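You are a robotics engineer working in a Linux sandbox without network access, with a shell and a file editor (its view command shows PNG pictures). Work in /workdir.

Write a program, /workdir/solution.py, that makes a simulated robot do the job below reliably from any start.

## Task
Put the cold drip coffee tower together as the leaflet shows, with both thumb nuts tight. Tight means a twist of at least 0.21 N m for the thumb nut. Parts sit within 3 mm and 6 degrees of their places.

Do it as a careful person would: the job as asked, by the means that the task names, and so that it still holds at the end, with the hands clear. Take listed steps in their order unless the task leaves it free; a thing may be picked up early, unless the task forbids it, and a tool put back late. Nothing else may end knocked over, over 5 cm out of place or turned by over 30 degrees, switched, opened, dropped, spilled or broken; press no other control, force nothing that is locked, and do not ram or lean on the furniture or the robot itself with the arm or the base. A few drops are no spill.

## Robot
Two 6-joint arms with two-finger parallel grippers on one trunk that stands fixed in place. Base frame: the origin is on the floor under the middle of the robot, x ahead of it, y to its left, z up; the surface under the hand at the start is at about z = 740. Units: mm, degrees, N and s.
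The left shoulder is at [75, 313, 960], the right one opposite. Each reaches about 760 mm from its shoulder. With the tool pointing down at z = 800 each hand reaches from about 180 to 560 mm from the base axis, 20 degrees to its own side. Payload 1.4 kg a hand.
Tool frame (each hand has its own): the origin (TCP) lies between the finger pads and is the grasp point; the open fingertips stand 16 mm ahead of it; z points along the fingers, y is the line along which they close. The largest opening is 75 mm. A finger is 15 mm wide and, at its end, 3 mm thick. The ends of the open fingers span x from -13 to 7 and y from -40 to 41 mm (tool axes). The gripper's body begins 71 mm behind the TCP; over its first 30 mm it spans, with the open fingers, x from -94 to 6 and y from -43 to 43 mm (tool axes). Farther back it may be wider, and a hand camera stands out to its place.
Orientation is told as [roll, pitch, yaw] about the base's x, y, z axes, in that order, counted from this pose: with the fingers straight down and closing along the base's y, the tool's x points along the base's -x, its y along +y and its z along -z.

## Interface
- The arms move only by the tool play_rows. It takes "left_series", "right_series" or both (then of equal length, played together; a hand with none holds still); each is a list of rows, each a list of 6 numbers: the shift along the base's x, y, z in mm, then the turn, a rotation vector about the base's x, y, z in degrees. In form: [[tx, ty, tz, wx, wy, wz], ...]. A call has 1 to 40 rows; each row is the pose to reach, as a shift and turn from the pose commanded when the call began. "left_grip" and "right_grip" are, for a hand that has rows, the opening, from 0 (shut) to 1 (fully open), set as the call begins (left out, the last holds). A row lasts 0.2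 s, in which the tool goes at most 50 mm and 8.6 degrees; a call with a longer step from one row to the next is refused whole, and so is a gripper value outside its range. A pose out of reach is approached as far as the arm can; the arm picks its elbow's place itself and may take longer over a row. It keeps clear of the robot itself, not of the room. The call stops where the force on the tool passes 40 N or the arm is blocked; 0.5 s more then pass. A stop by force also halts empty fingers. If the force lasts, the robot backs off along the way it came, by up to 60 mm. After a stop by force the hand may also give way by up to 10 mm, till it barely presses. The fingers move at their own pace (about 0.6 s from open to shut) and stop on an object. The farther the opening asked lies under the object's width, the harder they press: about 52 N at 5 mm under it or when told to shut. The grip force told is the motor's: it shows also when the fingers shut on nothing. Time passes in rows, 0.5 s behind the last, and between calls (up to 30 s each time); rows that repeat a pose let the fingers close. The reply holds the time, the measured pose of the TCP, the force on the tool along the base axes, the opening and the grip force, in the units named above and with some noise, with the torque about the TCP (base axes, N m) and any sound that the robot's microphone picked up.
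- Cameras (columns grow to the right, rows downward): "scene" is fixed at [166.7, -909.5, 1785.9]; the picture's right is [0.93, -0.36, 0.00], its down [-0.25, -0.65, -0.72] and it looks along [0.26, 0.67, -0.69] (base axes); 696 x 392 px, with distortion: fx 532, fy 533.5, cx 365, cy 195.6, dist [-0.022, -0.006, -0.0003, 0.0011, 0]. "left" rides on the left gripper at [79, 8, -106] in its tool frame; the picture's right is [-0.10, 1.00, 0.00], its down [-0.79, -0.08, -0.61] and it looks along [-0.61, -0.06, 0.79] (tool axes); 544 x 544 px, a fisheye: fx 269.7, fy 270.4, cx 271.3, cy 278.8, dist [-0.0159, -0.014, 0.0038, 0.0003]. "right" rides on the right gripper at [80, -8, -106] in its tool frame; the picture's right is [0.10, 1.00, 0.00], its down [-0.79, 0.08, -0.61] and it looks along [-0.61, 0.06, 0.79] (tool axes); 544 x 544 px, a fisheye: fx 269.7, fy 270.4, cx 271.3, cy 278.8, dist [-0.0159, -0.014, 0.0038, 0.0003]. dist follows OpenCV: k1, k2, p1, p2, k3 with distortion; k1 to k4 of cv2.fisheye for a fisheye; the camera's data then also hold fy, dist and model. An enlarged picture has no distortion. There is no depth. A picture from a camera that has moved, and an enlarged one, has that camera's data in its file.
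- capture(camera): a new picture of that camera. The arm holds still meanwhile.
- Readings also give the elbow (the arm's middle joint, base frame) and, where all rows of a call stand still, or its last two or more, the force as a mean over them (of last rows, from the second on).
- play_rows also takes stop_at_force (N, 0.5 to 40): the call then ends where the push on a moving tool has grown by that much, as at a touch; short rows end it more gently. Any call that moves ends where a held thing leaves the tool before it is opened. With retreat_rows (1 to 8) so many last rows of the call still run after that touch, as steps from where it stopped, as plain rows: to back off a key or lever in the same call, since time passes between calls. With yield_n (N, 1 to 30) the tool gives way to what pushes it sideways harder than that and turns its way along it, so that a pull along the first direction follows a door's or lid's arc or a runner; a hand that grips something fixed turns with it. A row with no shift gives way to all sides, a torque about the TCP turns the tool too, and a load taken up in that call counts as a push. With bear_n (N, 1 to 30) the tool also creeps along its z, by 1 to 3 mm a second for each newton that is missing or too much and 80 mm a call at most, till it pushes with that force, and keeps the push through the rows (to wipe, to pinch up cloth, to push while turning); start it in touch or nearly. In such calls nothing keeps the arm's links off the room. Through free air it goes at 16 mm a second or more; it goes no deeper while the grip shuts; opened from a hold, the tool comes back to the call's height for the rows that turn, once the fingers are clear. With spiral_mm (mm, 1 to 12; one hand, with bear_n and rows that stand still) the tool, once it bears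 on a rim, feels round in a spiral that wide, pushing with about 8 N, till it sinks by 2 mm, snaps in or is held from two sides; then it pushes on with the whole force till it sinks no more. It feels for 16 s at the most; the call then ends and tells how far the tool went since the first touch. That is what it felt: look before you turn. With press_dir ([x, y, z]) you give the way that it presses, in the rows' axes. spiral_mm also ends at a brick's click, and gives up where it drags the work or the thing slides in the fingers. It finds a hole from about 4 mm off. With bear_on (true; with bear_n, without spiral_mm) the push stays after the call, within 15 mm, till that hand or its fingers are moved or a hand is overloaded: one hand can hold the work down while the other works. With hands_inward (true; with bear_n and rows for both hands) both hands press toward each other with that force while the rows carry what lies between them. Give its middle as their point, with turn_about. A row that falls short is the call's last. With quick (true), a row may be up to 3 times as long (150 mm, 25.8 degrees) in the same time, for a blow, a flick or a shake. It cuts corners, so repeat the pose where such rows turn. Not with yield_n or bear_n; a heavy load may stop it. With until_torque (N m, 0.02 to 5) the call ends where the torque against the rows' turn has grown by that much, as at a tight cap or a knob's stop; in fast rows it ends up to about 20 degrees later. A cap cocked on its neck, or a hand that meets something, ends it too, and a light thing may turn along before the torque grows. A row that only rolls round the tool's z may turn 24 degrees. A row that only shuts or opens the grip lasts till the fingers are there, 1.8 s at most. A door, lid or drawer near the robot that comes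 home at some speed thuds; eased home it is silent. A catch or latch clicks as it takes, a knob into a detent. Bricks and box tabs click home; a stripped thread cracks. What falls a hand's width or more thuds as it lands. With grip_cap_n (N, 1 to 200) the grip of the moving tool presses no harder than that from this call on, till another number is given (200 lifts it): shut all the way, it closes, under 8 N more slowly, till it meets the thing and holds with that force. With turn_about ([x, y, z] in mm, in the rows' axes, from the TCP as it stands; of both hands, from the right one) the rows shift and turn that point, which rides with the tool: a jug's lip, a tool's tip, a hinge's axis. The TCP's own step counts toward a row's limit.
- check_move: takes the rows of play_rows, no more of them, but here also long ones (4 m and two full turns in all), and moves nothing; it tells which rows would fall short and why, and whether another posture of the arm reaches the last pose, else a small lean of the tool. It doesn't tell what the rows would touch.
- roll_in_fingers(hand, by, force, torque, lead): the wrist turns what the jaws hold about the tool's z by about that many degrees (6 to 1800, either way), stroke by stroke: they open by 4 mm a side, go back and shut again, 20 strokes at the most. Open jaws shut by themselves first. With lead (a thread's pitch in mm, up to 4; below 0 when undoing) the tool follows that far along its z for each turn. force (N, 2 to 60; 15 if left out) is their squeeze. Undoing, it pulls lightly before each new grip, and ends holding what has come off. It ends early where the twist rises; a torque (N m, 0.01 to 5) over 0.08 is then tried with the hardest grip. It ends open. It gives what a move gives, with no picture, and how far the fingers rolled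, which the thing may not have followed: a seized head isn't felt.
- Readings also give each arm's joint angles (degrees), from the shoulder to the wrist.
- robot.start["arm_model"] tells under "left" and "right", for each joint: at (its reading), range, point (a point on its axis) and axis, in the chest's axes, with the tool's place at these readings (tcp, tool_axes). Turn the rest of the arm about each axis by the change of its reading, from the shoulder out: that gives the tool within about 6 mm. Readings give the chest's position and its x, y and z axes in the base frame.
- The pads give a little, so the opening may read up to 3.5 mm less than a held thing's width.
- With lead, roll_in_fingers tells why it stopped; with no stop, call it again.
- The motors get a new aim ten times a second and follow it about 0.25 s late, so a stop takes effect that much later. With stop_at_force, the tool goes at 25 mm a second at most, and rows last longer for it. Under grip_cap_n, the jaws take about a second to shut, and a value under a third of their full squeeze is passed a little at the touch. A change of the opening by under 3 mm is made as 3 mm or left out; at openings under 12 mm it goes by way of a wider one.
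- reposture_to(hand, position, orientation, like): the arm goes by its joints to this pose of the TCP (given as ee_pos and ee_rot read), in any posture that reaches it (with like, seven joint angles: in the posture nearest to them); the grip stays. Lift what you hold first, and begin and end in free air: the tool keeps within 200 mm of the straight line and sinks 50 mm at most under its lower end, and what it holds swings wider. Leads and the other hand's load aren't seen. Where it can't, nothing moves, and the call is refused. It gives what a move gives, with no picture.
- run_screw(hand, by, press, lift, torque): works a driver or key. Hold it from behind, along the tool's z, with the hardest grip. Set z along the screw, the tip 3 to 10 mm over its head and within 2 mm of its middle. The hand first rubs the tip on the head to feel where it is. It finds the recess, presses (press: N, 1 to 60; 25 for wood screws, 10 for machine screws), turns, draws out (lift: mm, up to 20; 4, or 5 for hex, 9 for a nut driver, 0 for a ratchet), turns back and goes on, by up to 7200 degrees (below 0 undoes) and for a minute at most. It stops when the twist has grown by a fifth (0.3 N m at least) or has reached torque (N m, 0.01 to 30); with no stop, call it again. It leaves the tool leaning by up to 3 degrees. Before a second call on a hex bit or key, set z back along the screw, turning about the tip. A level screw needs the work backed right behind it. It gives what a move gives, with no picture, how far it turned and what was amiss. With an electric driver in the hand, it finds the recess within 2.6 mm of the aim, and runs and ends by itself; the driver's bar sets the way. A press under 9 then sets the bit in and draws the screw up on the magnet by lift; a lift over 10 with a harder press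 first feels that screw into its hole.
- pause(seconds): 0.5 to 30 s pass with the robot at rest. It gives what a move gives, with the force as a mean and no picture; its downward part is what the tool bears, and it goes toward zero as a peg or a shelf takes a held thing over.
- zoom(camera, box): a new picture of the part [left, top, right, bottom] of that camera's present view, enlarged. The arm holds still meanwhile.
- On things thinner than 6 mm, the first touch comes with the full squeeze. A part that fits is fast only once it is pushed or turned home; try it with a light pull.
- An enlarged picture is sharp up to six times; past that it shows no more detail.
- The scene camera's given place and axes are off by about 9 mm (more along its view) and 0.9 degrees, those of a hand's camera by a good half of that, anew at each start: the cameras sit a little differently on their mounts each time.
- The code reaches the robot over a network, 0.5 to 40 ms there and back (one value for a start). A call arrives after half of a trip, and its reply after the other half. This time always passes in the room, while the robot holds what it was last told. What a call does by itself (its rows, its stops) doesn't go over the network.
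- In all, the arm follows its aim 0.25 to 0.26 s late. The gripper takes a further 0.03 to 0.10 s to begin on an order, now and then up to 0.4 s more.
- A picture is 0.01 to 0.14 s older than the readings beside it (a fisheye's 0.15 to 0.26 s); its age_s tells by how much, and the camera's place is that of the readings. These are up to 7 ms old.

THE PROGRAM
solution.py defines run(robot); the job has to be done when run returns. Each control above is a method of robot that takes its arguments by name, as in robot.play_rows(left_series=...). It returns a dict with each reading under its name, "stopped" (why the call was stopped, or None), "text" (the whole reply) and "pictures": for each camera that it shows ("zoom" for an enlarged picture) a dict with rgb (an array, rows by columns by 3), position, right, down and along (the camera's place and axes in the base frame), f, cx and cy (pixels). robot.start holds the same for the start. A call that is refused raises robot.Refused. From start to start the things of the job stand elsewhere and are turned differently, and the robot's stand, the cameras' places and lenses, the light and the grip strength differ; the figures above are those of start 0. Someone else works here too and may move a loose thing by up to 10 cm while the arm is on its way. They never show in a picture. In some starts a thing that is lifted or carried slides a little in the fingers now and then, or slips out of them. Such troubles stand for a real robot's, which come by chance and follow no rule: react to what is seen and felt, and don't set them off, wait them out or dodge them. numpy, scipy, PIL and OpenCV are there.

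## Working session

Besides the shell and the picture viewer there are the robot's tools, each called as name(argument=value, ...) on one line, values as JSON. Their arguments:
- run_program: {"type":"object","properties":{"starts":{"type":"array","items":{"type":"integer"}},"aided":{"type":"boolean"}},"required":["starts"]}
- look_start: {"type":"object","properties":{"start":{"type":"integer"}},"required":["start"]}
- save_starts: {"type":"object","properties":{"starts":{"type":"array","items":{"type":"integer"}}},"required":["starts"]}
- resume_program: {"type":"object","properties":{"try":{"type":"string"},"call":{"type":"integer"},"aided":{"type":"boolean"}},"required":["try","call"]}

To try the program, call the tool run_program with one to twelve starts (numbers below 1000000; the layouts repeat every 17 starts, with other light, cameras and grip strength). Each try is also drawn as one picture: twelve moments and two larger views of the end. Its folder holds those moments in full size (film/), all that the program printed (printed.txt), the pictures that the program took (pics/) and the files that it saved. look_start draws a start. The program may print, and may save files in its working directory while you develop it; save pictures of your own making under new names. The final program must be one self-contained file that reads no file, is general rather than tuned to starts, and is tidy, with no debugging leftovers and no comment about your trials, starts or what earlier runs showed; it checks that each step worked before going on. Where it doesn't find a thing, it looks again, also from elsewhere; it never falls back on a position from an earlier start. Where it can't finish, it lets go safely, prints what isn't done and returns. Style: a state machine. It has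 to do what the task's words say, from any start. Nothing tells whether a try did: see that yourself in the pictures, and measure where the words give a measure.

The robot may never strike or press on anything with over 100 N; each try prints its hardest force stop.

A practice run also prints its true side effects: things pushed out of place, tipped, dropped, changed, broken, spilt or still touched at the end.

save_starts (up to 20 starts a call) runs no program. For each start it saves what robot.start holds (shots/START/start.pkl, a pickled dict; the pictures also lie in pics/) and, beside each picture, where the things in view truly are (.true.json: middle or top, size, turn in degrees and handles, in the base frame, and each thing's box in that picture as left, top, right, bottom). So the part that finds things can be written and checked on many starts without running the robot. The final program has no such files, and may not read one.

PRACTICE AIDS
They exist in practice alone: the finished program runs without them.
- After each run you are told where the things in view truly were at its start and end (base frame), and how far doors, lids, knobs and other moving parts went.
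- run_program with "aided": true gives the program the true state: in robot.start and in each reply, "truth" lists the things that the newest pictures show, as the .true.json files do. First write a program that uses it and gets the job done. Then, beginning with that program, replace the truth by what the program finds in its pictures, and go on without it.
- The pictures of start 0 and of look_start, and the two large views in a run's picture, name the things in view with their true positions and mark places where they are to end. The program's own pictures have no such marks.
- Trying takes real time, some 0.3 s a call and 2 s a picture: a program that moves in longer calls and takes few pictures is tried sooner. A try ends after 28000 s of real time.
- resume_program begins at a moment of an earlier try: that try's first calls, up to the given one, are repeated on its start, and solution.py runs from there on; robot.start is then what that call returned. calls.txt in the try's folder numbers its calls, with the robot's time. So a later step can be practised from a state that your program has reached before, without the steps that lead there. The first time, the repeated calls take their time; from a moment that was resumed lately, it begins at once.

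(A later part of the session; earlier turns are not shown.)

```bash
cd /workdir; cat src/90_job.py
```

```text
# ----------------------------------------------------------------------------------------------
# The job, as a state machine.
# ----------------------------------------------------------------------------------------------

# The leaflet's order. A part sits at (+-x, 0, z) on the last one of its support's shape, and has
# to be let down from `entry` over that place.
Step = namedtuple("Step", "shape support x z entry")
STEPS = [
    Step(CARAFE, BASE, 0, PLATE, 7.4),
    *[Step(SLEEVE, BASE, ROD_X, PLATE, 204)] * 2,
    Step(SHELF, BASE, 0, 108, 118),
    Step(CUP, SHELF, 0, -10, SPIGOT),
    Step(SIEVE, CUP, 0, 26, 30),
    *[Step(SLEEVE, BASE, ROD_X, 120, 106)] * 2,
    Step(SHELF, BASE, 0, 206, 20),
    *[Step(NUT, BASE, ROD_X, 218, 8)] * 2,
    Step(TANK, SHELF, 0, -10, SPIGOT),
    Step(LID, TANK, 0, 77, 5),
]

# Where a hand looks from: x, y, z, course and pitch.
OVER_MIDDLE, BESIDE_TOWER = (345, 110, 1020, -15, 20), (290, 150, 1040, -35, 30)
OVER_TABLE = [(480, 170, 1010, 20, 20), (470, 450, 1000, -20, 20), PARKING]
MOST_SETBACKS, MOST_MOVES, MOST_SEARCHES, MOST_PULLS, MOST_STROKES = 10, 12, 4, 7, 45


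class State(Enum):
    SURVEY = auto()
    CHOOSE = auto()
    FIND_BASE = auto()
    SEARCH = auto()
    SLIDE_BASE = auto()
    TAKE = auto()
    SET_DOWN = auto()
    LINE_UP = auto()
    INSERT = auto()
    START_NUT = auto()
    RUN_NUT_DOWN = auto()
    TIGHTEN_NUT = auto()
    CHECK = auto()
    RECOVER = auto()
    GIVE_UP = auto()
    FINISH = auto()
    END = auto()


class Job:
    """Each state is a method of the same name, which gives the next state."""

    def __init__(self, robot):
        self.robot, self.arms = robot, [Arm(robot, "left"), Arm(robot, "right")]
        self.room = Room(self.arms)
        self.eyes, self.planner = Eyes(self.room), Planner(self.room)
        self.hands = Hands(self.room, self.eyes)
        self.mover, self.turner = BaseMover(self.room, self.hands), NutTurner(self.room, self.hands)
        self.state, self.trouble, self.tower, self.pulls = State.SURVEY, None, [self.room.base], 0
        self.begin_step()

    def begin_step(self):
        self.thing = self.move = self.offset = self.place = None
        self.watchers, self.on_seat, self.resisted, self.tight = [], False, False, False
        self.setbacks = self.moves = self.searches = self.line_ups = self.strokes = 0

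    def run(self):
        while self.state is not State.END:
            log('--', self.state.name)
            checkpoint(self)
            try:
                self.state = getattr(self, self.state.name.lower())()
            except (Setback, self.robot.Refused, np.linalg.LinAlgError, ValueError) as trouble:
                log('SETBACK', repr(trouble), traceback.format_exc() if not isinstance(trouble, Setback) else '')
                self.trouble, self.setbacks = trouble, self.setbacks + 1
                self.state = {State.GIVE_UP: State.FINISH, State.FINISH: State.END}.get(
                    self.state, State.RECOVER if self.setbacks <= MOST_SETBACKS else State.GIVE_UP)
        for step in STEPS[len(self.tower) - 1:]:
            print(f"Not done: {step.shape.name} ({self.trouble})")

    @property
    def step(self):
        return STEPS[len(self.tower) - 1]

    @property
    def support(self):
        return [thing for thing in self.tower if thing.shape is self.step.support][-1]

    @property
    def seat(self):
        return self.support.pose @ shift(self.offset)

    def goals(self):
        """The free places of this step."""
        step, goals = self.step, []
        for x in sorted({step.x, -step.x}):
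            goal = Goal(self.support.pose @ shift(x, 0, step.z), step.entry + 22)
            if step.shape is NUT:
                nearest = min(self.arms, key=lambda arm: norm(arm.stand - goal.pose[:3, 3]))
                goal = goal._replace(arms=[nearest], grips=GRIPS[NUT][2:5])
            if all(norm(thing.pose[:3, 3] - goal.pose[:3, 3]) > 20 for thing in self.tower
                   if thing.shape is step.shape):
                goals.append(goal)
        return goals

    # Looking

    def survey(self):
        """Looks over the whole table. The base also tells how the arms' readings err."""
        eyes, views, first_time = self.eyes, [], self.room.base.pose is None
        for arm in self.arms if first_time else []:
            self.hands.go(arm, pose(facing(0, 20), arm.tool[:3, 3] * [1, 1, 0] + [10, 0, 1025]))
        for arm in self.arms:
            if first_time and self.hands.visit(arm, stance(arm, *OVER_MIDDLE)):
                view = View(arm)
                eyes.sight_fingers(view)
                eyes.search_base(view)
            points = grid(spaced(390, 790, 20), spaced(60, 560, 20) * arm.side, [750, 800])
            for place in OVER_TABLE:
                if not arm.held and self.hands.visit(arm, stance(arm, *place)):
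                    views.append(eyes.view_of_table(arm, points))
                    if first_time and (place is PARKING or eyes.base.lost):
                        eyes.search_base(views[-1])
        if eyes.base.lost:
            raise Setback("the base is not to be seen")
        eyes.search(views)
        return State.CHOOSE

    def find_base(self):
        for arm in self.arms:
            for place in [] if arm.held else [BESIDE_TOWER, PARKING, OVER_MIDDLE, OVER_TABLE[0]]:
                if self.hands.visit(arm, stance(arm, *place)) and self.eyes.search_base(View(arm)):
                    break
            if not arm.held:
                self.hands.park(arm)
        if self.room.base.lost:
            raise Setback("the base is not to be seen")
        return State.CHOOSE

    def search(self):
        """Looks for lost things: where they were last, then all over, then part by part."""
        self.searches += 1
        lost = [thing for thing in self.room.things if thing.lost]
        last_seen = [thing.middle for thing in lost if thing.pose is not None]
        if self.searches % 2 and last_seen:
            regions = [(centre, 130 + 20 * self.searches) for centre in last_seen]
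        elif self.searches == 2 and last_seen:
            return State.SURVEY
        else:
            regions = [(centre, 170) for centre in grid([600, 360], [-330, 0, 330], [TABLE])]
        for centre, radius in regions:
            if any(thing.lost for thing in lost):
                centre = np.r_[centre[:2], TABLE + 20]
                views = self.hands.views_around(centre, radius - 30)
                if views:
                    self.eyes.search(views, (centre, radius + 30))
        if not any(thing.lost for thing in lost):
            self.searches = 0
        return State.CHOOSE

    # Deciding

    def choose(self):
        room = self.room
        if len(self.tower) > len(STEPS):
            return State.FINISH
        if room.base.lost:
            return State.SURVEY if room.base.pose is None else State.FIND_BASE
        if any(arm.held for arm in self.arms):
            return self.choose_for_held()
        if self.on_seat:
            return State.CHECK
        if any(thing.lost for thing in room.things) and self.searches < 2:
            return State.SEARCH
        leeway = (1 + self.pulls / 8) * (1 if len(self.tower) == 1 else 2.5)
        if off_work_place(self.eyes.calibration.stations[-1]) > leeway and self.pulls < MOST_PULLS:
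            return self.clear_lane()
        things = [thing for thing in room.loose(self.step.shape) if not thing.lost]
        if not things and self.searches < MOST_SEARCHES:
            return State.SEARCH
        goals = self.goals()
        for some in ([thing for thing in things if thing is self.thing], things):
            for plan in (self.planner.straight, self.planner.by_rests):
                moves = [(move.cost, move, thing) for thing in some for move in [plan(thing, goals)] if move]
                if moves:
                    _, self.move, self.thing = min(moves, key=first)
                    return State.TAKE
        if things and self.setbacks < 2:
            things[0].lost = True
            raise Setback(f"no grip on the {self.step.shape.name} is free")
        self.trouble = "it is out of reach" if things else "it is not to be found"
        return State.GIVE_UP

    def clear_lane(self):
        for thing in self.mover.in_the_way() if self.moves < 4 else []:
            move = self.planner.straight(thing, self.planner.rests(thing, [self.mover.lane()]))
            if move:
                self.thing, self.move = thing, move
                return State.TAKE
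        return State.SLIDE_BASE

    def choose_for_held(self):
        """After a setback: another go at the thing's place, or else back to the table."""
        arm, planner = self.move.arm, self.planner
        move = None
        if self.move.goal.then is None and self.line_ups < 3:
            move = planner.carry_on(arm, self.goals())
        move = move or planner.carry_on(arm, planner.rests(arm.held))
        if move is None:
            self.trouble = "there is no place to set it down"
            return State.GIVE_UP
        self.move = move
        return State.LINE_UP if move.goal.then is None else State.SET_DOWN

    # Moving things

    def slide_base(self):
        self.pulls += 1
        self.mover.pull()
        return State.FIND_BASE

    def take(self):
        thing, move = self.thing, self.move
        self.moves, self.line_ups = self.moves + 1, 0
        if self.moves > MOST_MOVES:
            self.trouble = "it does not get to its place"
            return State.GIVE_UP
        log('move', thing.shape.name, move.cost, thing.middle, thing.tilt, 'to', move.goal.pose[:3, 3],
            angle_between(move.goal.pose[:3, 2], UP), move.goal.then is not None)
        over = apply(inverse(move.goal.pose), thing.pose[:3, 3])
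        entered = move.goal.then is None and norm(over[:2]) < 3.5 and -3 < over[2] < self.step.entry - 1
        thing.failed_grips.append((move.arm, move.grip.name))
        self.hands.take(thing, move, 0 if entered else 42)
        thing.failed_grips.pop()
        if move.goal.then is not None:
            return State.SET_DOWN
        if entered:
            self.offset, self.place = apply(inverse(self.support.pose), move.goal.pose[:3, 3]), move.goal.pose
            return State.INSERT
        return State.LINE_UP

    def set_down(self):
        thing, move = self.thing, self.move
        self.hands.set_down(move.arm, move.put @ inverse(move.grip.pose))
        thing.pose, thing.failed_grips = move.goal.then, []
        thing.lost = not np.allclose(move.goal.then, move.goal.pose)
        return State.CHOOSE

    def line_up(self):
        thing, move, hands, arm = self.thing, self.move, self.hands, self.move.arm
        self.line_ups += 1
        self.offset = apply(inverse(self.support.pose), move.goal.pose[:3, 3]).round(1)
        claims = [move.put @ inverse(move.grip.pose) @ inverse(thing.in_hand)]
        if thing.shape is NUT:
            stroke = self.turner.stroke_from(arm, claims[0], self.seat[:3, 3])
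            claims = list(stroke[1::len(stroke) // 4 + 1]) + list(stroke[-1:]) or claims
        claims.append(raised(claims[0], move.goal.lift / 2))
        arm.claims = claims
        hands.go(arm, raised(claims[0], move.goal.lift))
        arm.claims = claims
        self.watchers = hands.watch_work(arm, arm.tool @ thing.in_hand, [thing, self.room.base, self.support])
        self.place = hands.line_up(arm, self.watchers, self.support, self.offset, self.step.entry + 6)
        return State.START_NUT if thing.shape is NUT else State.INSERT

    def insert(self):
        arm, hands, entry = self.move.arm, self.hands, self.step.entry
        self.on_seat = True
        arrived = hands.lower(arm, self.place, entry, min(3 + 12 * (self.moves - 1), 45))
        if not arrived and entry - hands.height_over(arm, self.place)[2] < 14:
            raise Setback(f"the {self.thing.shape.name} does not go in")
        hands.let_go(arm)
        return State.CHECK

    def start_nut(self):
        self.on_seat, self.resisted, self.tight = True, False, False
        if not self.turner.start(self.move.arm, self.place):
            raise Setback("the thumb nut has not caught the thread")
        return State.CHECK

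    def run_nut_down(self):
        arm, seat = self.move.arm, self.place[:3, 3]
        stroke = self.turner.stroke(arm, seat)
        if norm(difference(stroke, arm.tool)).min() > 20:
            arm.claims = list(stroke[::len(stroke) // 4 + 1])
            self.hands.go(arm, raised(stroke[0], 25), NUT_OPENING)
        for _ in range(3):
            self.strokes += 1
            if self.strokes > MOST_STROKES:
                self.trouble = "it does not screw down"
                return State.GIVE_UP
            self.resisted = not self.turner.run_down(arm, seat)
            if self.resisted:
                break
        return State.CHECK

    def tighten_nut(self):
        self.tight = self.turner.tighten(self.move.arm, self.place[:3, 3])
        self.resisted = False
        return State.CHECK

    # Checking

    def check(self):
        """Looks whether the thing that was let go of is on its seat."""
        thing, step, arm, hands = self.thing, self.step, self.move.arm, self.hands
        skip = [thing, self.room.base, self.support]
        if not self.watchers:
            hands.watch(arm, apply(self.seat, thing.shape.skin[::5]), skip)
            self.watchers = hands.watch_work(arm, self.seat, skip)
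        views = hands.views_of_tower(self.watchers)
        fit = self.eyes.measure_over(views, thing, self.seat, step.entry)
        off, tilt = apply(inverse(self.seat), fit.pose[:3, 3]), angle_between(fit.pose[:3, 2], UP)
        log('check', thing.shape.name, fit.quality, off, tilt)
        thing.pose, thing.lost = fit.pose, False
        if fit.quality < PLAIN_FIT:
            thing.pose, thing.lost, self.on_seat = self.seat, True, False
            raise Setback(f"the {thing.shape.name} is not on the tower")
        if thing.shape is NUT and not self.tight:
            self.place = arm.tool @ inverse(views[0].tool) @ self.seat
            if self.resisted and off[2] > 2:
                self.turner.alarm = min(self.turner.alarm + 0.03, 0.22)
            return State.TIGHTEN_NUT if self.resisted and off[2] <= 2 else State.RUN_NUT_DOWN
        if thing.shape is not NUT and (off[2] > 2.3 or tilt > 4 or norm(off[:2]) > 4.5):
            self.on_seat = False
            raise Setback(f"the {thing.shape.name} is not seated")
        thing.pose = nearest_turn(thing.shape, self.seat, thing.pose)
        thing.fitted, thing.in_tower = True, inverse(self.room.base.pose) @ thing.pose
        if thing.shape in (SLEEVE, SHELF):
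            self.eyes.frame = self.eyes.frame.joined(thing.shape, self.offset)
        if thing.shape is NUT:
            arm.slide(raised(arm.tool, 25))
        self.tower.append(thing)
        self.begin_step()
        return State.CHOOSE

    # Trouble, and the end

    def recover(self):
        """Brings the hands into the clear, with whatever they still hold."""
        reply = self.robot.pause(seconds=0.5)
        self.watchers = []
        for arm in self.arms:
            arm.read(reply)
            if norm(arm.lag[:3]) > 25:
                arm.slide(arm.tool, 0.5, lag=pushing(0))
            if arm.held and not arm.has_hold:
                thing, arm.squeezing = arm.held, False
                self.hands.forget_held(arm)
                thing.lost = True
                arm.grip(thing.grip.opening, grip_cap_n=200)
                self.back_off(arm, arm.tool @ shift(thing.grip.retreat))
            elif arm.held and self.on_seat:
                height = self.step.entry + 12 - self.hands.height_over(arm, self.place)[2]
                arm.grip(0 if arm.squeezing else None, grip_cap_n=200)
                self.back_off(arm, raised(arm.tool, max(height, 0)))
                self.on_seat = False
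            elif arm.squeezing and not arm.held:
                arm.grip(arm.opening + 22, grip_cap_n=200)
                self.back_off(arm, drawn_back(arm.tool, 28))
        return State.CHOOSE

    @staticmethod
    def back_off(arm, tool):
        path = arm.line(tool)
        path = path[np.minimum.accumulate(joint_room(path)) > 0]
        if len(path):
            arm.follow(path, 0.3)

    def give_up(self):
        """Sets down what is held, or lets go of it where it is supported."""
        for arm in self.arms:
            if arm.held:
                move = None if self.on_seat else self.planner.carry_on(arm, self.planner.rests(arm.held))
                if move:
                    self.hands.set_down(arm, move.put @ inverse(move.grip.pose))
                else:
                    self.hands.let_go(arm)
        return State.FINISH

    def finish(self):
        for arm in sorted(self.arms, key=lambda arm: -arm.side * arm.tool[1, 3]):
            if arm.held or arm.squeezing:
                arm.held = None
                arm.grip(arm.opening + 22, grip_cap_n=200)
            self.hands.park(arm)
        return State.END


def run(robot):
    Job(robot).run()
```

```bash
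cd /workdir; cat src/60_eyes.py src/70_hands.py
```

```text
# ----------------------------------------------------------------------------------------------
# Looking: keeps the room's things and the arms' errors up to date.
# ----------------------------------------------------------------------------------------------

PLAIN_FIT = 0.45  # the quality below which a fit is not believed
TILE = 130


def centred(thing):
    """A held thing's pose in the hand; the flat pads bring a round one's axis into their middle."""
    if not thing.shape.round:
        return thing.in_hand
    axis, grip = thing.in_hand[:3, 2], UP * inverse(thing.in_hand)[2, 3]
    step = np.r_[-apply(thing.in_hand, grip) * EY, turn_vector(turn_onto(axis, axis * [1, 0, 1]))]
    return nudged(thing.in_hand, step, grip)


class Eyes:
    def __init__(self, room):
        self.room, self.base, self.calibration = room, room.base, Calibration(room.arms)
        self.frame = BASE  # the base with the sleeves and shelves that are on it
        self.pushed = 500.0  # how far the base may have been moved since it was last seen

    def others(self, thing):
        """Shapes and poses of all that may stand in front of the thing."""
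        held = [(arm.held, arm.tool @ arm.held.in_hand) for arm in self.room.arms if arm.held]
        standing = [(other, other.pose) for other in self.room.standing()
                    if not (thing is self.base and other.fitted and other.shape in (SLEEVE, SHELF))]
        return [(other.shape, place) for other, place in standing + held if other is not thing]

    def sight_fingers(self, view):
        shape = finger_shape(view.opening)
        for side in (1, -1):
            view.enlarge(apply(view.tool, shape.skin[shape.skin[:, 1] * side > 0]), 16)
        steps = grid(spaced(-9, 9, 1), spaced(-9, 9, 1), spaced(-8, 8, 2)) @ view.camera[:3, :3].T
        places, support = view.match(shape, view.tool, np.hstack([steps, 0 * steps]), 0.7)
        fit = view.fit(shape, places[support.argmax()], (2.5, 1.5, 1, 0.7), view.tool,
                       within(8, 0.3))
        log('fingers', view.arm.name, fit.quality, difference(fit.pose, view.tool))
        if fit.quality > 0.6:
            self.calibration.add(view, shape, fit)
        return fit.quality > 0.6

    @staticmethod
    def view_of_table(arm, points):
        """A view with enlarged tiles wherever it shows some of the points."""
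        view = View(arm)
        pixels = view.pixels(points)
        tiles, counts = np.unique(pixels[view.whole.shows(pixels)] // TILE, axis=0, return_counts=True)
        for tile in tiles[counts > 6]:
            view.enlarge_box(*(tile * TILE - 4), *(tile * TILE + TILE + 4))
        return view

    def search(self, views, near=None):
        """Looks in the views for the boards and the parts whose places are not known."""
        room = self.room
        known = [(thing.shape, thing.pose) for thing in room.standing() if thing.shape is not PEG]
        for view in views:
            view.locate()
        if len(room.boards) < 2 and near is None:
            search = Search(views, room.floor, known + [(BOARD, board) for board in room.boards])
            room.boards += [place for _, place in search.find(BOARD, 2 - len(room.boards))]
        search = Search(views, room.surface, known)
        for shape in dict.fromkeys(PARTS):
            lost = [thing for thing in room.loose(shape) if thing.lost]
            for thing, (merit, place) in zip(lost, search.find(shape, len(lost), near) if lost else []):
                if shape in (SLEEVE, SHELF) and place[2, 2] < 0:
                    place = nudged(place, np.r_[0, 0, 0, 180 * place[:3, 0]], shape.middle)
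                if shape is SLEEVE and thing.pose is None and place[2, 2] > 0.9:
                    room.things.append(Thing(PEG, place))
                thing.pose, thing.lost = place, False
                log('found', shape.name, merit, thing.middle, thing.tilt, heading(place[:3, 2]))

    def search_base(self, view):
        """Looks for the base in a view, with nothing known of its place. Tells whether it is there."""
        finder, fits = Finder(view, self.room.floor, []), []
        leans = grid([0], [0], [0], spaced(-6, 6, 0.6), spaced(-6, 6, 0.6), [0])
        for seeds in finder.patches(BASE, None):
            for guess in finder.guesses(BASE, seeds, resting_ways(BASE, False)):
                if self.base.pose is not None:
                    guess = nearest_turn(BASE, guess, self.base.pose)
                fit = view.fit(self.frame, guess, (16, 10, 6), guess, within([40, 40, 15], [2.5, 2.5, 10]))
                places, support = view.match(self.frame, fit.pose, leans, 1.0, UP * PLATE)
                fits.append(view.fit(self.frame, places[support.argmax()], (6, 4, 3, 2)))
        best = max(fits, key=lambda fit: finder.merit(BASE, fit), default=None)
        log('search base', view.arm.name, best and finder.merit(BASE, best))
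        if best is None or finder.merit(BASE, best) < GOOD_FIT:
            return False
        self.enlarge_base(view, best.pose)
        self.learn_from_base(view, view.fit(self.frame, best.pose, (3, 2, 1.2, 1)))
        return True

    @staticmethod
    def enlarge_base(view, place):
        view.enlarge(apply(place, BASE.skin[BASE.skin[:, 2] < PLATE + 8]))
        for x in (-ROD_X, ROD_X):
            view.enlarge(apply(place, [[x, 0, ROD_TOP + 6], [x, 0, ROD_TOP - 70]]), 14)

    def lose_base(self):
        self.base.lost, self.pushed = True, 500.0

    def learn_from_base(self, view, fit):
        base, calibration = self.base, self.calibration
        base.pose, base.lost = fit.pose if base.pose is None else base.pose, False
        fit = fit._replace(pose=nearest_turn(BASE, fit.pose, base.pose))
        if self.pushed:
            calibration.new_station(fit.pose, self.pushed)
        self.pushed = 0.0
        calibration.add(view, BASE, fit)
        self.room.move_tower(calibration.base())
        log('base', view.arm.name, fit.quality, fit.in_sight, calibration.stations[-1],
            difference(view.camera @ calibration.sightings[-1][5], base.pose, UP * ROD_TOP))

    def view_of_tower(self, arm):
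        """A view whose place is worked out from the tower that it shows."""
        view, base = View(arm), self.base
        fit = self.refit_near(view, base, 5, 0.5)
        if fit.quality < PLAIN_FIT + 0.08:
            fit = max(fit, self.refit_near(view, base, 13, 1), key=lambda fit: fit.quality)
        log('tower', arm.name, fit.quality, fit.in_sight, difference(fit.pose, base.pose, UP * 200))
        if fit.quality < PLAIN_FIT - 0.03:
            self.lose_base()
            raise Setback("the tower is not where it was")
        if norm(difference(fit.pose, base.pose, BASE.middle)[[0, 1, 5]]) > 6:
            self.pushed = 10.0
        seen = view.to_camera @ fit.pose
        self.learn_from_base(view, fit)
        weight = trust(BASE, view, fit)
        left = difference(view.camera @ seen, base.pose, BASE.middle)
        step = np.linalg.solve(weight + within(1.2, 0.3), weight @ left)
        view.locate(base.pose @ inverse(nudged(base.pose, step, BASE.middle)))
        return view

    def refit(self, view, thing, expected, known, steps=None, about=None):
        """Fits a thing near where it is expected, starting also from the best of these steps."""
        shape = self.frame if thing is self.base else thing.shape
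        view.in_front, starts = self.others(thing), [expected]

        def merit(fit):
            off = difference(nearest_turn(shape, fit.pose, expected), expected, shape.middle)
            return fit.quality - 0.03 * np.log1p(off @ known @ off)

        if steps is not None:
            places, support = view.match(shape, expected, steps, 1.0, about)
            starts += distinct(shape, places[np.argsort(-support)[:80]], 3.5, 5)
            fits = [view.fit(shape, start, (4, 2.5, 1.5), expected, known) for start in starts]
            starts = distinct(shape, [fit.pose for fit in sorted(fits, key=merit)[::-1]], 1, 3)
        if thing is self.base:
            self.enlarge_base(view, starts[0])
        else:
            view.enlarge(apply(starts[0], shape.skin), 8)
        return max((view.fit(shape, start, (2.5, 1.5, 1, 0.7), expected, known)
                    for start in starts + [expected] * (steps is not None)), key=merit)

    def refit_near(self, view, thing, doubt, lean):
        """Fits a thing that is within about doubt mm and lean degrees of its last known pose."""
        shape, steps = thing.shape, None
        if doubt > 2:
            steps = grid(*[spaced(-doubt, doubt, 1.6)] * 2, spaced(-doubt, doubt, 5), [0], [0],
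                         [0] if shape.round else np.linspace(-1, 1, 5) * doubt * 40 / shape.radius)
            steps[:, :3] = steps[:, :3] @ turn_onto(UP, unit(thing.middle - view.eye)).T
        return self.refit(view, thing, thing.pose, within(doubt, [lean, lean, max(lean, doubt / 2)]), steps)

    def measure(self, views, thing, doubt, lean):
        return fused(thing.shape, views, [self.refit_near(view, thing, doubt, lean) for view in views])

    def measure_over(self, views, thing, seat, height):
        """Fits a thing that should be on its seat, but may have stuck up to so high over it."""
        seat = nearest_turn(thing.shape, seat, thing.pose)
        steps = grid(*[[-1.7, 0, 1.7]] * 2, spaced(-2, height + 4, 2), [0], [0], [0])
        known = within([2.5, 2.5, height / 2 + 3], [3, 3, 2])
        fits = [self.refit(view, thing, seat, known, steps) for view in views]
        log('over', [f.quality for f in fits], [f.in_sight for f in fits],
            *[difference(f.pose, seat)[:5] for f in fits])
        return fused(thing.shape, views, fits)

    def fit_held(self, view, holder, slide, swing):
        """Fits what the hand of the view `holder` holds, which may have slid and swung so far."""
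        thing, axes = holder.arm.held, holder.tool[:3, :3]
        aside = 0.4 if view is holder and thing.shape.round else 2.0
        steps = grid(spaced(-slide, slide, 1.7), [0] if aside < 1 else [-1.7, 0, 1.7],
                     spaced(-slide, slide, 1.7), [0], spaced(-swing, swing, 90 / thing.shape.radius), [0])
        known = within([slide / 2 + 1, aside, slide / 2 + 1], [aside, swing / 2 + 1, aside], axes)
        return self.refit(view, thing, holder.tool @ centred(thing), known,
                          steps @ np.kron(np.eye(2), axes.T), inverse(thing.in_hand)[:3, 3])

    def measure_held(self, views, settled):
        """Finds how the first view's hand holds its thing. Tells whether that could be seen."""
        tool, thing = views[0].tool, views[0].arm.held
        fits = []
        for view in views:
            tried = []
            for slide, swing in [(1.7, 2), (7, 10), (13, 24)][0 if settled else 1:]:
                if all(fit.quality < PLAIN_FIT + 0.15 for fit in tried):
                    tried.append(self.fit_held(view, views[0], slide, swing))
            fits.append(max(tried, key=lambda fit: fit.quality))
        fit, expected = fused(thing.shape, views, fits), tool @ thing.in_hand
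        log('held', [f.quality for f in fits], [f.in_sight for f in fits], difference(fit.pose, expected)[:5],
            *[difference(f.pose, fit.pose)[:3] for f in fits], views[0].opening)
        if fit.quality > PLAIN_FIT:
            thing.in_hand = inverse(tool) @ nearest_turn(thing.shape, fit.pose, expected)
        return fit.quality > PLAIN_FIT
# ----------------------------------------------------------------------------------------------
# Handling: taking a thing, lining it up over its place, and letting it down.
# ----------------------------------------------------------------------------------------------

def pushing(depth):
    """The lag with which the hand bears down lightly."""
    return np.array([0, 0, -depth, 0, 0, 0.0])


def stance(arm, x, y, z, course, pitch):
    """A pose on the arm's own side, given as for the left arm."""
    return pose(facing(course * arm.side, pitch), [x, y * arm.side, z])


PARKING = (370, 330, 1020, 0, 20)


class Hands:
    def __init__(self, room, eyes):
        self.room, self.eyes = room, eyes

    def travel(self, arm, joints, opening):
        """Takes a free way, if there is one. Empty fingers close before it and open after it."""
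        narrow = min(arm.opening, opening)
        path = Space(self.room, arm, narrow).route(joints) if joint_room(joints) > 0 else None
        if path is None or not arm.may_play(arm.aims_along(path)):
            return False
        arm.claims = []
        arm.follow(path, opening=None if arm.held else narrow)
        if opening > narrow + 3:
            arm.grip(opening)
        return True

    def go(self, arm, tool, opening=None):
        """Takes the hand to a pose; the other one makes room if it has to."""
        joints, opening = arm.solve(tool), opening or arm.opening
        ends = np.vstack([joints] + [arm.solve(claim) for claim in arm.claims])
        gaps, gaps_alone = (Space(self.room, arm, opening, alone=alone).gaps(ends)
                            for alone in (False, True))
        if np.any(gaps < np.minimum(15, gaps_alone)) or not self.travel(arm, joints, opening):
            self.park(arm.twin)
            if not self.travel(arm, joints, opening):
                raise Setback("there is no free way")

    def visit(self, arm, tool):
        """Takes the open hand to a pose that is well clear of everything. Tells whether it could."""
        joints = arm.solve(tool)
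        return (Space(self.room, arm, FULL_OPENING).gaps(joints[None])[0] > 14
                and self.travel(arm, joints, FULL_OPENING))

    def park(self, arm):
        parking = stance(arm, *PARKING)
        if norm(difference(parking, arm.tool)) > 20:
            if not self.travel(arm, arm.solve(parking), arm.opening if arm.held else FULL_OPENING):
                raise Setback("there is no free way")

    def watch(self, arm, points, skip=(), across=None, from_above=False):
        """Takes the free hand to where its camera sees the points, if possible across a direction.

        Tells whether there is such a place.
        """
        middle = points.mean(0)
        slopes, distances = (([25, 38, 50, 62], [260, 320, 380, 450]) if from_above
                             else ([42, 55, 68, 80], [220, 260, 300, 350]))
        course, slope, distance = grid(heading(middle - arm.stand) + spaced(-45, 45, 15),
                                       slopes, distances).T
        axes = facing(course, slope - 20 - 10 * from_above)
        eyes = middle - facing(course, slope)[..., 2] * distance[:, None]
        tools = np.vstack([arm.tool[None], pose(axes, eyes - axes @ arm.mount[:3, 3])])
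        joints, eyes = arm.solve(tools), apply(tools, arm.mount[:3, 3])
        sight = unit(middle - eyes)
        costs = (strain(joints) / 2 + norm(eyes - middle) / 100
                 + abs(sight[:, 2] + 0.45 + 0.35 * from_above) * 2
                 + angle_between(sight, tools[:, :3, :3] @ [-0.3, 0, 0.95]).clip(15) / 8)
        if across is not None:
            costs += 3 * dot(sight, across) ** 2
        if from_above:
            costs += self.room.random.random(len(costs)) + 3 * (norm(eyes - eyes[0]) < 60)
        else:
            costs[0] -= 0.7
        space, ranked = Space(self.room, arm, FULL_OPENING), []
        things = [thing for thing in self.room.standing(skip) if norm(thing.middle - middle) < 300]
        for i in np.argsort(costs):
            if costs[i] == np.inf or (len(ranked) > 3 and costs[i] > min(ranked)[0]):
                break
            if space.gaps(joints[i:i + 1])[0] > 14 and (tools[i, 2, 3] > 880 or not from_above):
                hidden = (hand_hides(points, eyes[i], arm.twin.tool, arm.twin.opening)
                          | hand_hides(points, eyes[i], tools[i], FULL_OPENING))
                for thing in things:
                    own = inverse(thing.pose)
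                    hidden |= thing.shape.hides(apply(own, points), apply(own, eyes[i]))
                ranked.append((costs[i] + 5 * hidden.mean(), i))
        return any(i == 0 or self.travel(arm, joints[i], FULL_OPENING) for _, i in sorted(ranked)[:4])

    def watch_work(self, arm, place, skip):
        """Has the other hand watch the place that this one works at. Gives the arms that see it."""
        thing, middle = skip[0], apply(place, skip[0].shape.middle)
        points = apply(place, thing.shape.skin[::5])
        watching = self.watch(arm.twin, np.vstack([points, points - 40 * UP]), skip,
                              unit(middle - apply(arm.tool, arm.mount[:3, 3])))
        if not watching:
            self.park(arm.twin)
        return [arm, arm.twin] if watching else [arm]

    def views_of_tower(self, arms):
        return [self.eyes.view_of_tower(arm) for arm in arms[::-1]][::-1]

    def views_around(self, centre, radius):
        """Some views of the table around a point, from different sides."""
        points = centre * [1, 1, 0] + grid(*[spaced(-radius, radius, 20)] * 2, [TABLE + 20])
        near, far = sorted(self.room.arms, key=lambda arm: norm(arm.stand - centre))
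        views, across = [], None
        for arm in (near, far, near, near):
            if (len(views) < 3 and not arm.held and norm(arm.stand - centre) < 750
                    and self.watch(arm, points[::3], (), across, True)):
                views.append(self.eyes.view_of_table(arm, points))
                across = unit(centre - views[-1].eye)
        return views

    def take(self, thing, move, lift):
        arm, grip, shape = move.arm, move.grip, thing.shape
        thing.pose, arm.claims = move.take @ inverse(grip.pose), [move.take]
        self.go(arm, looking(move.take, grip), grip.opening)
        fit = self.eyes.refit_near(View(arm), thing, 14, 4)
        log('take', shape.name, arm.name, 'pitch', angle_between(grip.pose[:3, 2], -UP), fit.quality, fit.in_sight,
            difference(fit.pose, thing.pose, shape.middle), arm.solve(move.take))
        if fit.quality < PLAIN_FIT:
            thing.lost = True
            raise Setback(f"the {shape.name} is not where it was")
        planned, thing.pose = thing.pose, nearest_turn(shape, fit.pose, thing.pose)
        if norm(difference(thing.pose, planned, shape.middle) * [1, 1, 1, 1.5, 1.5, 1]) > 24:
            raise Setback(f"the {shape.name} has moved")
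        take = thing.pose @ grip.pose
        arm.settle(take @ shift(grip.retreat), 2.5)
        arm.slide(take, 0.3)
        arm.settle(take, 1.2)
        arm.aim = arm.reading
        before = arm.tool
        arm.grip(0 if grip.opening > grip.width else FULL_OPENING, grip_cap_n=200)
        log('gripped', arm.opening, difference(take, before), difference(arm.tool, before))
        if abs(arm.opening - grip.width + 1) > 4.5:
            arm.grip(grip.opening)
            arm.slide(looking(arm.tool, grip), 0.4, lag=pushing(0))
            thing.lost = True
            raise Setback(f"the fingers have missed the {shape.name}")
        thing.in_hand, thing.grip, arm.held = inverse(arm.tool) @ thing.pose, grip, thing
        if lift:
            arm.slide(raised(arm.tool, lift), 0.3)

    def tool_for(self, arm, place):
        """The pose of the hand that brings what it holds to the place."""
        thing = arm.held
        return nearest_turn(thing.shape, place, arm.tool @ thing.in_hand) @ inverse(thing.in_hand)

    @staticmethod
    def forget_held(arm):
        thing = arm.held
        thing.pose, thing.in_hand, arm.held = arm.tool @ thing.in_hand, None, None

    def let_go(self, arm):
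        grip = arm.held.grip
        self.forget_held(arm)
        arm.grip(grip.opening, grip_cap_n=200)
        arm.slide(arm.tool @ shift(grip.retreat), 0.4, lag=pushing(0))

    def set_down(self, arm, place):
        """Puts the held thing on the table."""
        thing = arm.held
        arm.claims = [place @ inverse(thing.in_hand)]
        self.go(arm, raised(place, 40) @ inverse(thing.in_hand))
        self.eyes.measure_held([View(arm)], False)
        carry = arm.lag
        self.hold_at(arm, raised(place, 10))
        arm.slide(self.tool_for(arm, raised(place, -5)), 0.15, lag=carry)
        log('set down', (arm.tool @ thing.in_hand - place)[:3, 3], arm.lag - carry)
        arm.slide(arm.tool, 0.2, lag=pushing(2))
        self.let_go(arm)

    def line_up(self, arm, watchers, support, offset, height):
        """Holds the thing so high over its place, which is given in the support's axes.

        Gives the place as the arm has to aim at it.
        """
        eyes, thing = self.eyes, arm.held
        for round_ in range(5):
            views = self.views_of_tower(watchers)
            if not eyes.measure_held(views, round_ > 0):
                raise Setback(f"the {thing.shape.name} cannot be made out in the fingers")
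            seen = support.pose
            if support is not eyes.base:
                fit = eyes.measure(views, support, 0.7, 0.3)
                log('support', fit.quality, fit.in_sight, difference(fit.pose, support.pose, UP * support.shape.height))
                seen = fit.pose if fit.quality > PLAIN_FIT else seen
            place = arm.tool @ inverse(views[0].tool) @ seen @ shift(offset)
            tool = self.tool_for(arm, raised(place, height))
            miss = difference(tool, arm.tool, thing.in_hand[:3, 3])
            log('line up', miss)
            if norm(miss[:2]) < 0.8 and norm(miss[3:]) < 1.2 and abs(miss[2]) < 3.5:
                break
            if joint_room(arm.solve(np.array([tool, raised(tool, -height)]))).min() < 0:
                raise Setback(f"the {thing.shape.name} has turned too far in the fingers")
            if norm(miss[:2]) > 6 and miss[2] > -6:
                self.hold_at(arm, raised(place, height + 8))
            self.hold_at(arm, raised(place, height))
        return place

    def hold_at(self, arm, place):
        """Brings the underside of the held thing to the place, as exactly as the arm can."""
        for _ in range(5):
            tool = self.tool_for(arm, place)
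            miss = difference(tool, arm.tool, arm.held.in_hand[:3, 3])
            if norm(miss * [1, 1, 0.15, 0.4, 0.4, 0.6]) < 0.55:
                break
            arm.slide(tool, 0.3)

    def height_over(self, arm, place):
        return apply(inverse(place), apply(arm.tool, arm.held.in_hand[:3, 3]))

    @staticmethod
    def wiggle(arm, reach, sink):
        """Sinks while going to and fro, so that what meets a rim slides over it and finds its way in."""
        count = np.arange(1, 41)
        way = circle(5)[(count - 1) // 8] * np.sin(count * np.pi / 4)[:, None] * reach
        twist = 0 if arm.held.shape.round else reach / 3 * np.sin(count * np.pi * 0.3)
        steps = np.c_[way[:, :2], -sink * count / 40, 0 * way[:, :2], twist + 0 * count]
        arm.play(nudged(arm.aim, steps))

    def lower(self, arm, place, entry, force):
        """Lets the held thing down onto its place, which it enters at the height `entry`.

        Tells whether it got there. force is how many mm of lag may bear on it at the end.
        """
        carry, self.eyes.pushed = arm.lag, 1.0

        def down_to(height, steer):
            lag = np.r_[arm.lag[:2], carry[2], arm.lag[3:]] if steer else carry
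            arm.slide(self.tool_for(arm, raised(place, height)), 0.2, lag=lag)
            log('  down', height - entry, self.height_over(arm, place) - UP * entry, arm.lag - carry, arm.force, arm.opening)
            return self.height_over(arm, place)[2]

        reaches, begun = [2.5, 3.5, 5.0], entry - self.height_over(arm, place)[2]
        depths = [-3, 0, 4, 9, 14, 19, 26, *spaced(26, max(entry, 27), 45)[1:]]
        for depth in [depth for depth in depths if begun - 3 < depth < entry - 1] + [entry + 5]:
            if depth == 14 and arm.held.shape is SLEEVE:
                arm.grip(0, grip_cap_n=5)
            reached = down_to(entry - depth, depth < 10)
            while reached > max(entry - depth + 7, 2.5) and reaches:
                down_to(reached + 2, False)
                self.wiggle(arm, reaches.pop(0), 8)
                log('stirred', self.height_over(arm, place) - UP * entry, arm.lag - carry)
                reached = down_to(entry - depth, False)
            if reached > max(entry - depth + 7, 2.5):
                break
        if reached < 8:
            arm.slide(self.tool_for(arm, place), 0.2, lag=pushing(force))
            reached = self.height_over(arm, place)[2]
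        arm.slide(arm.tool, 0.2, lag=pushing(3) if reached < 8 else carry)
        log('seated', self.height_over(arm, place), arm.lag, arm.force)
        return reached < 8
```

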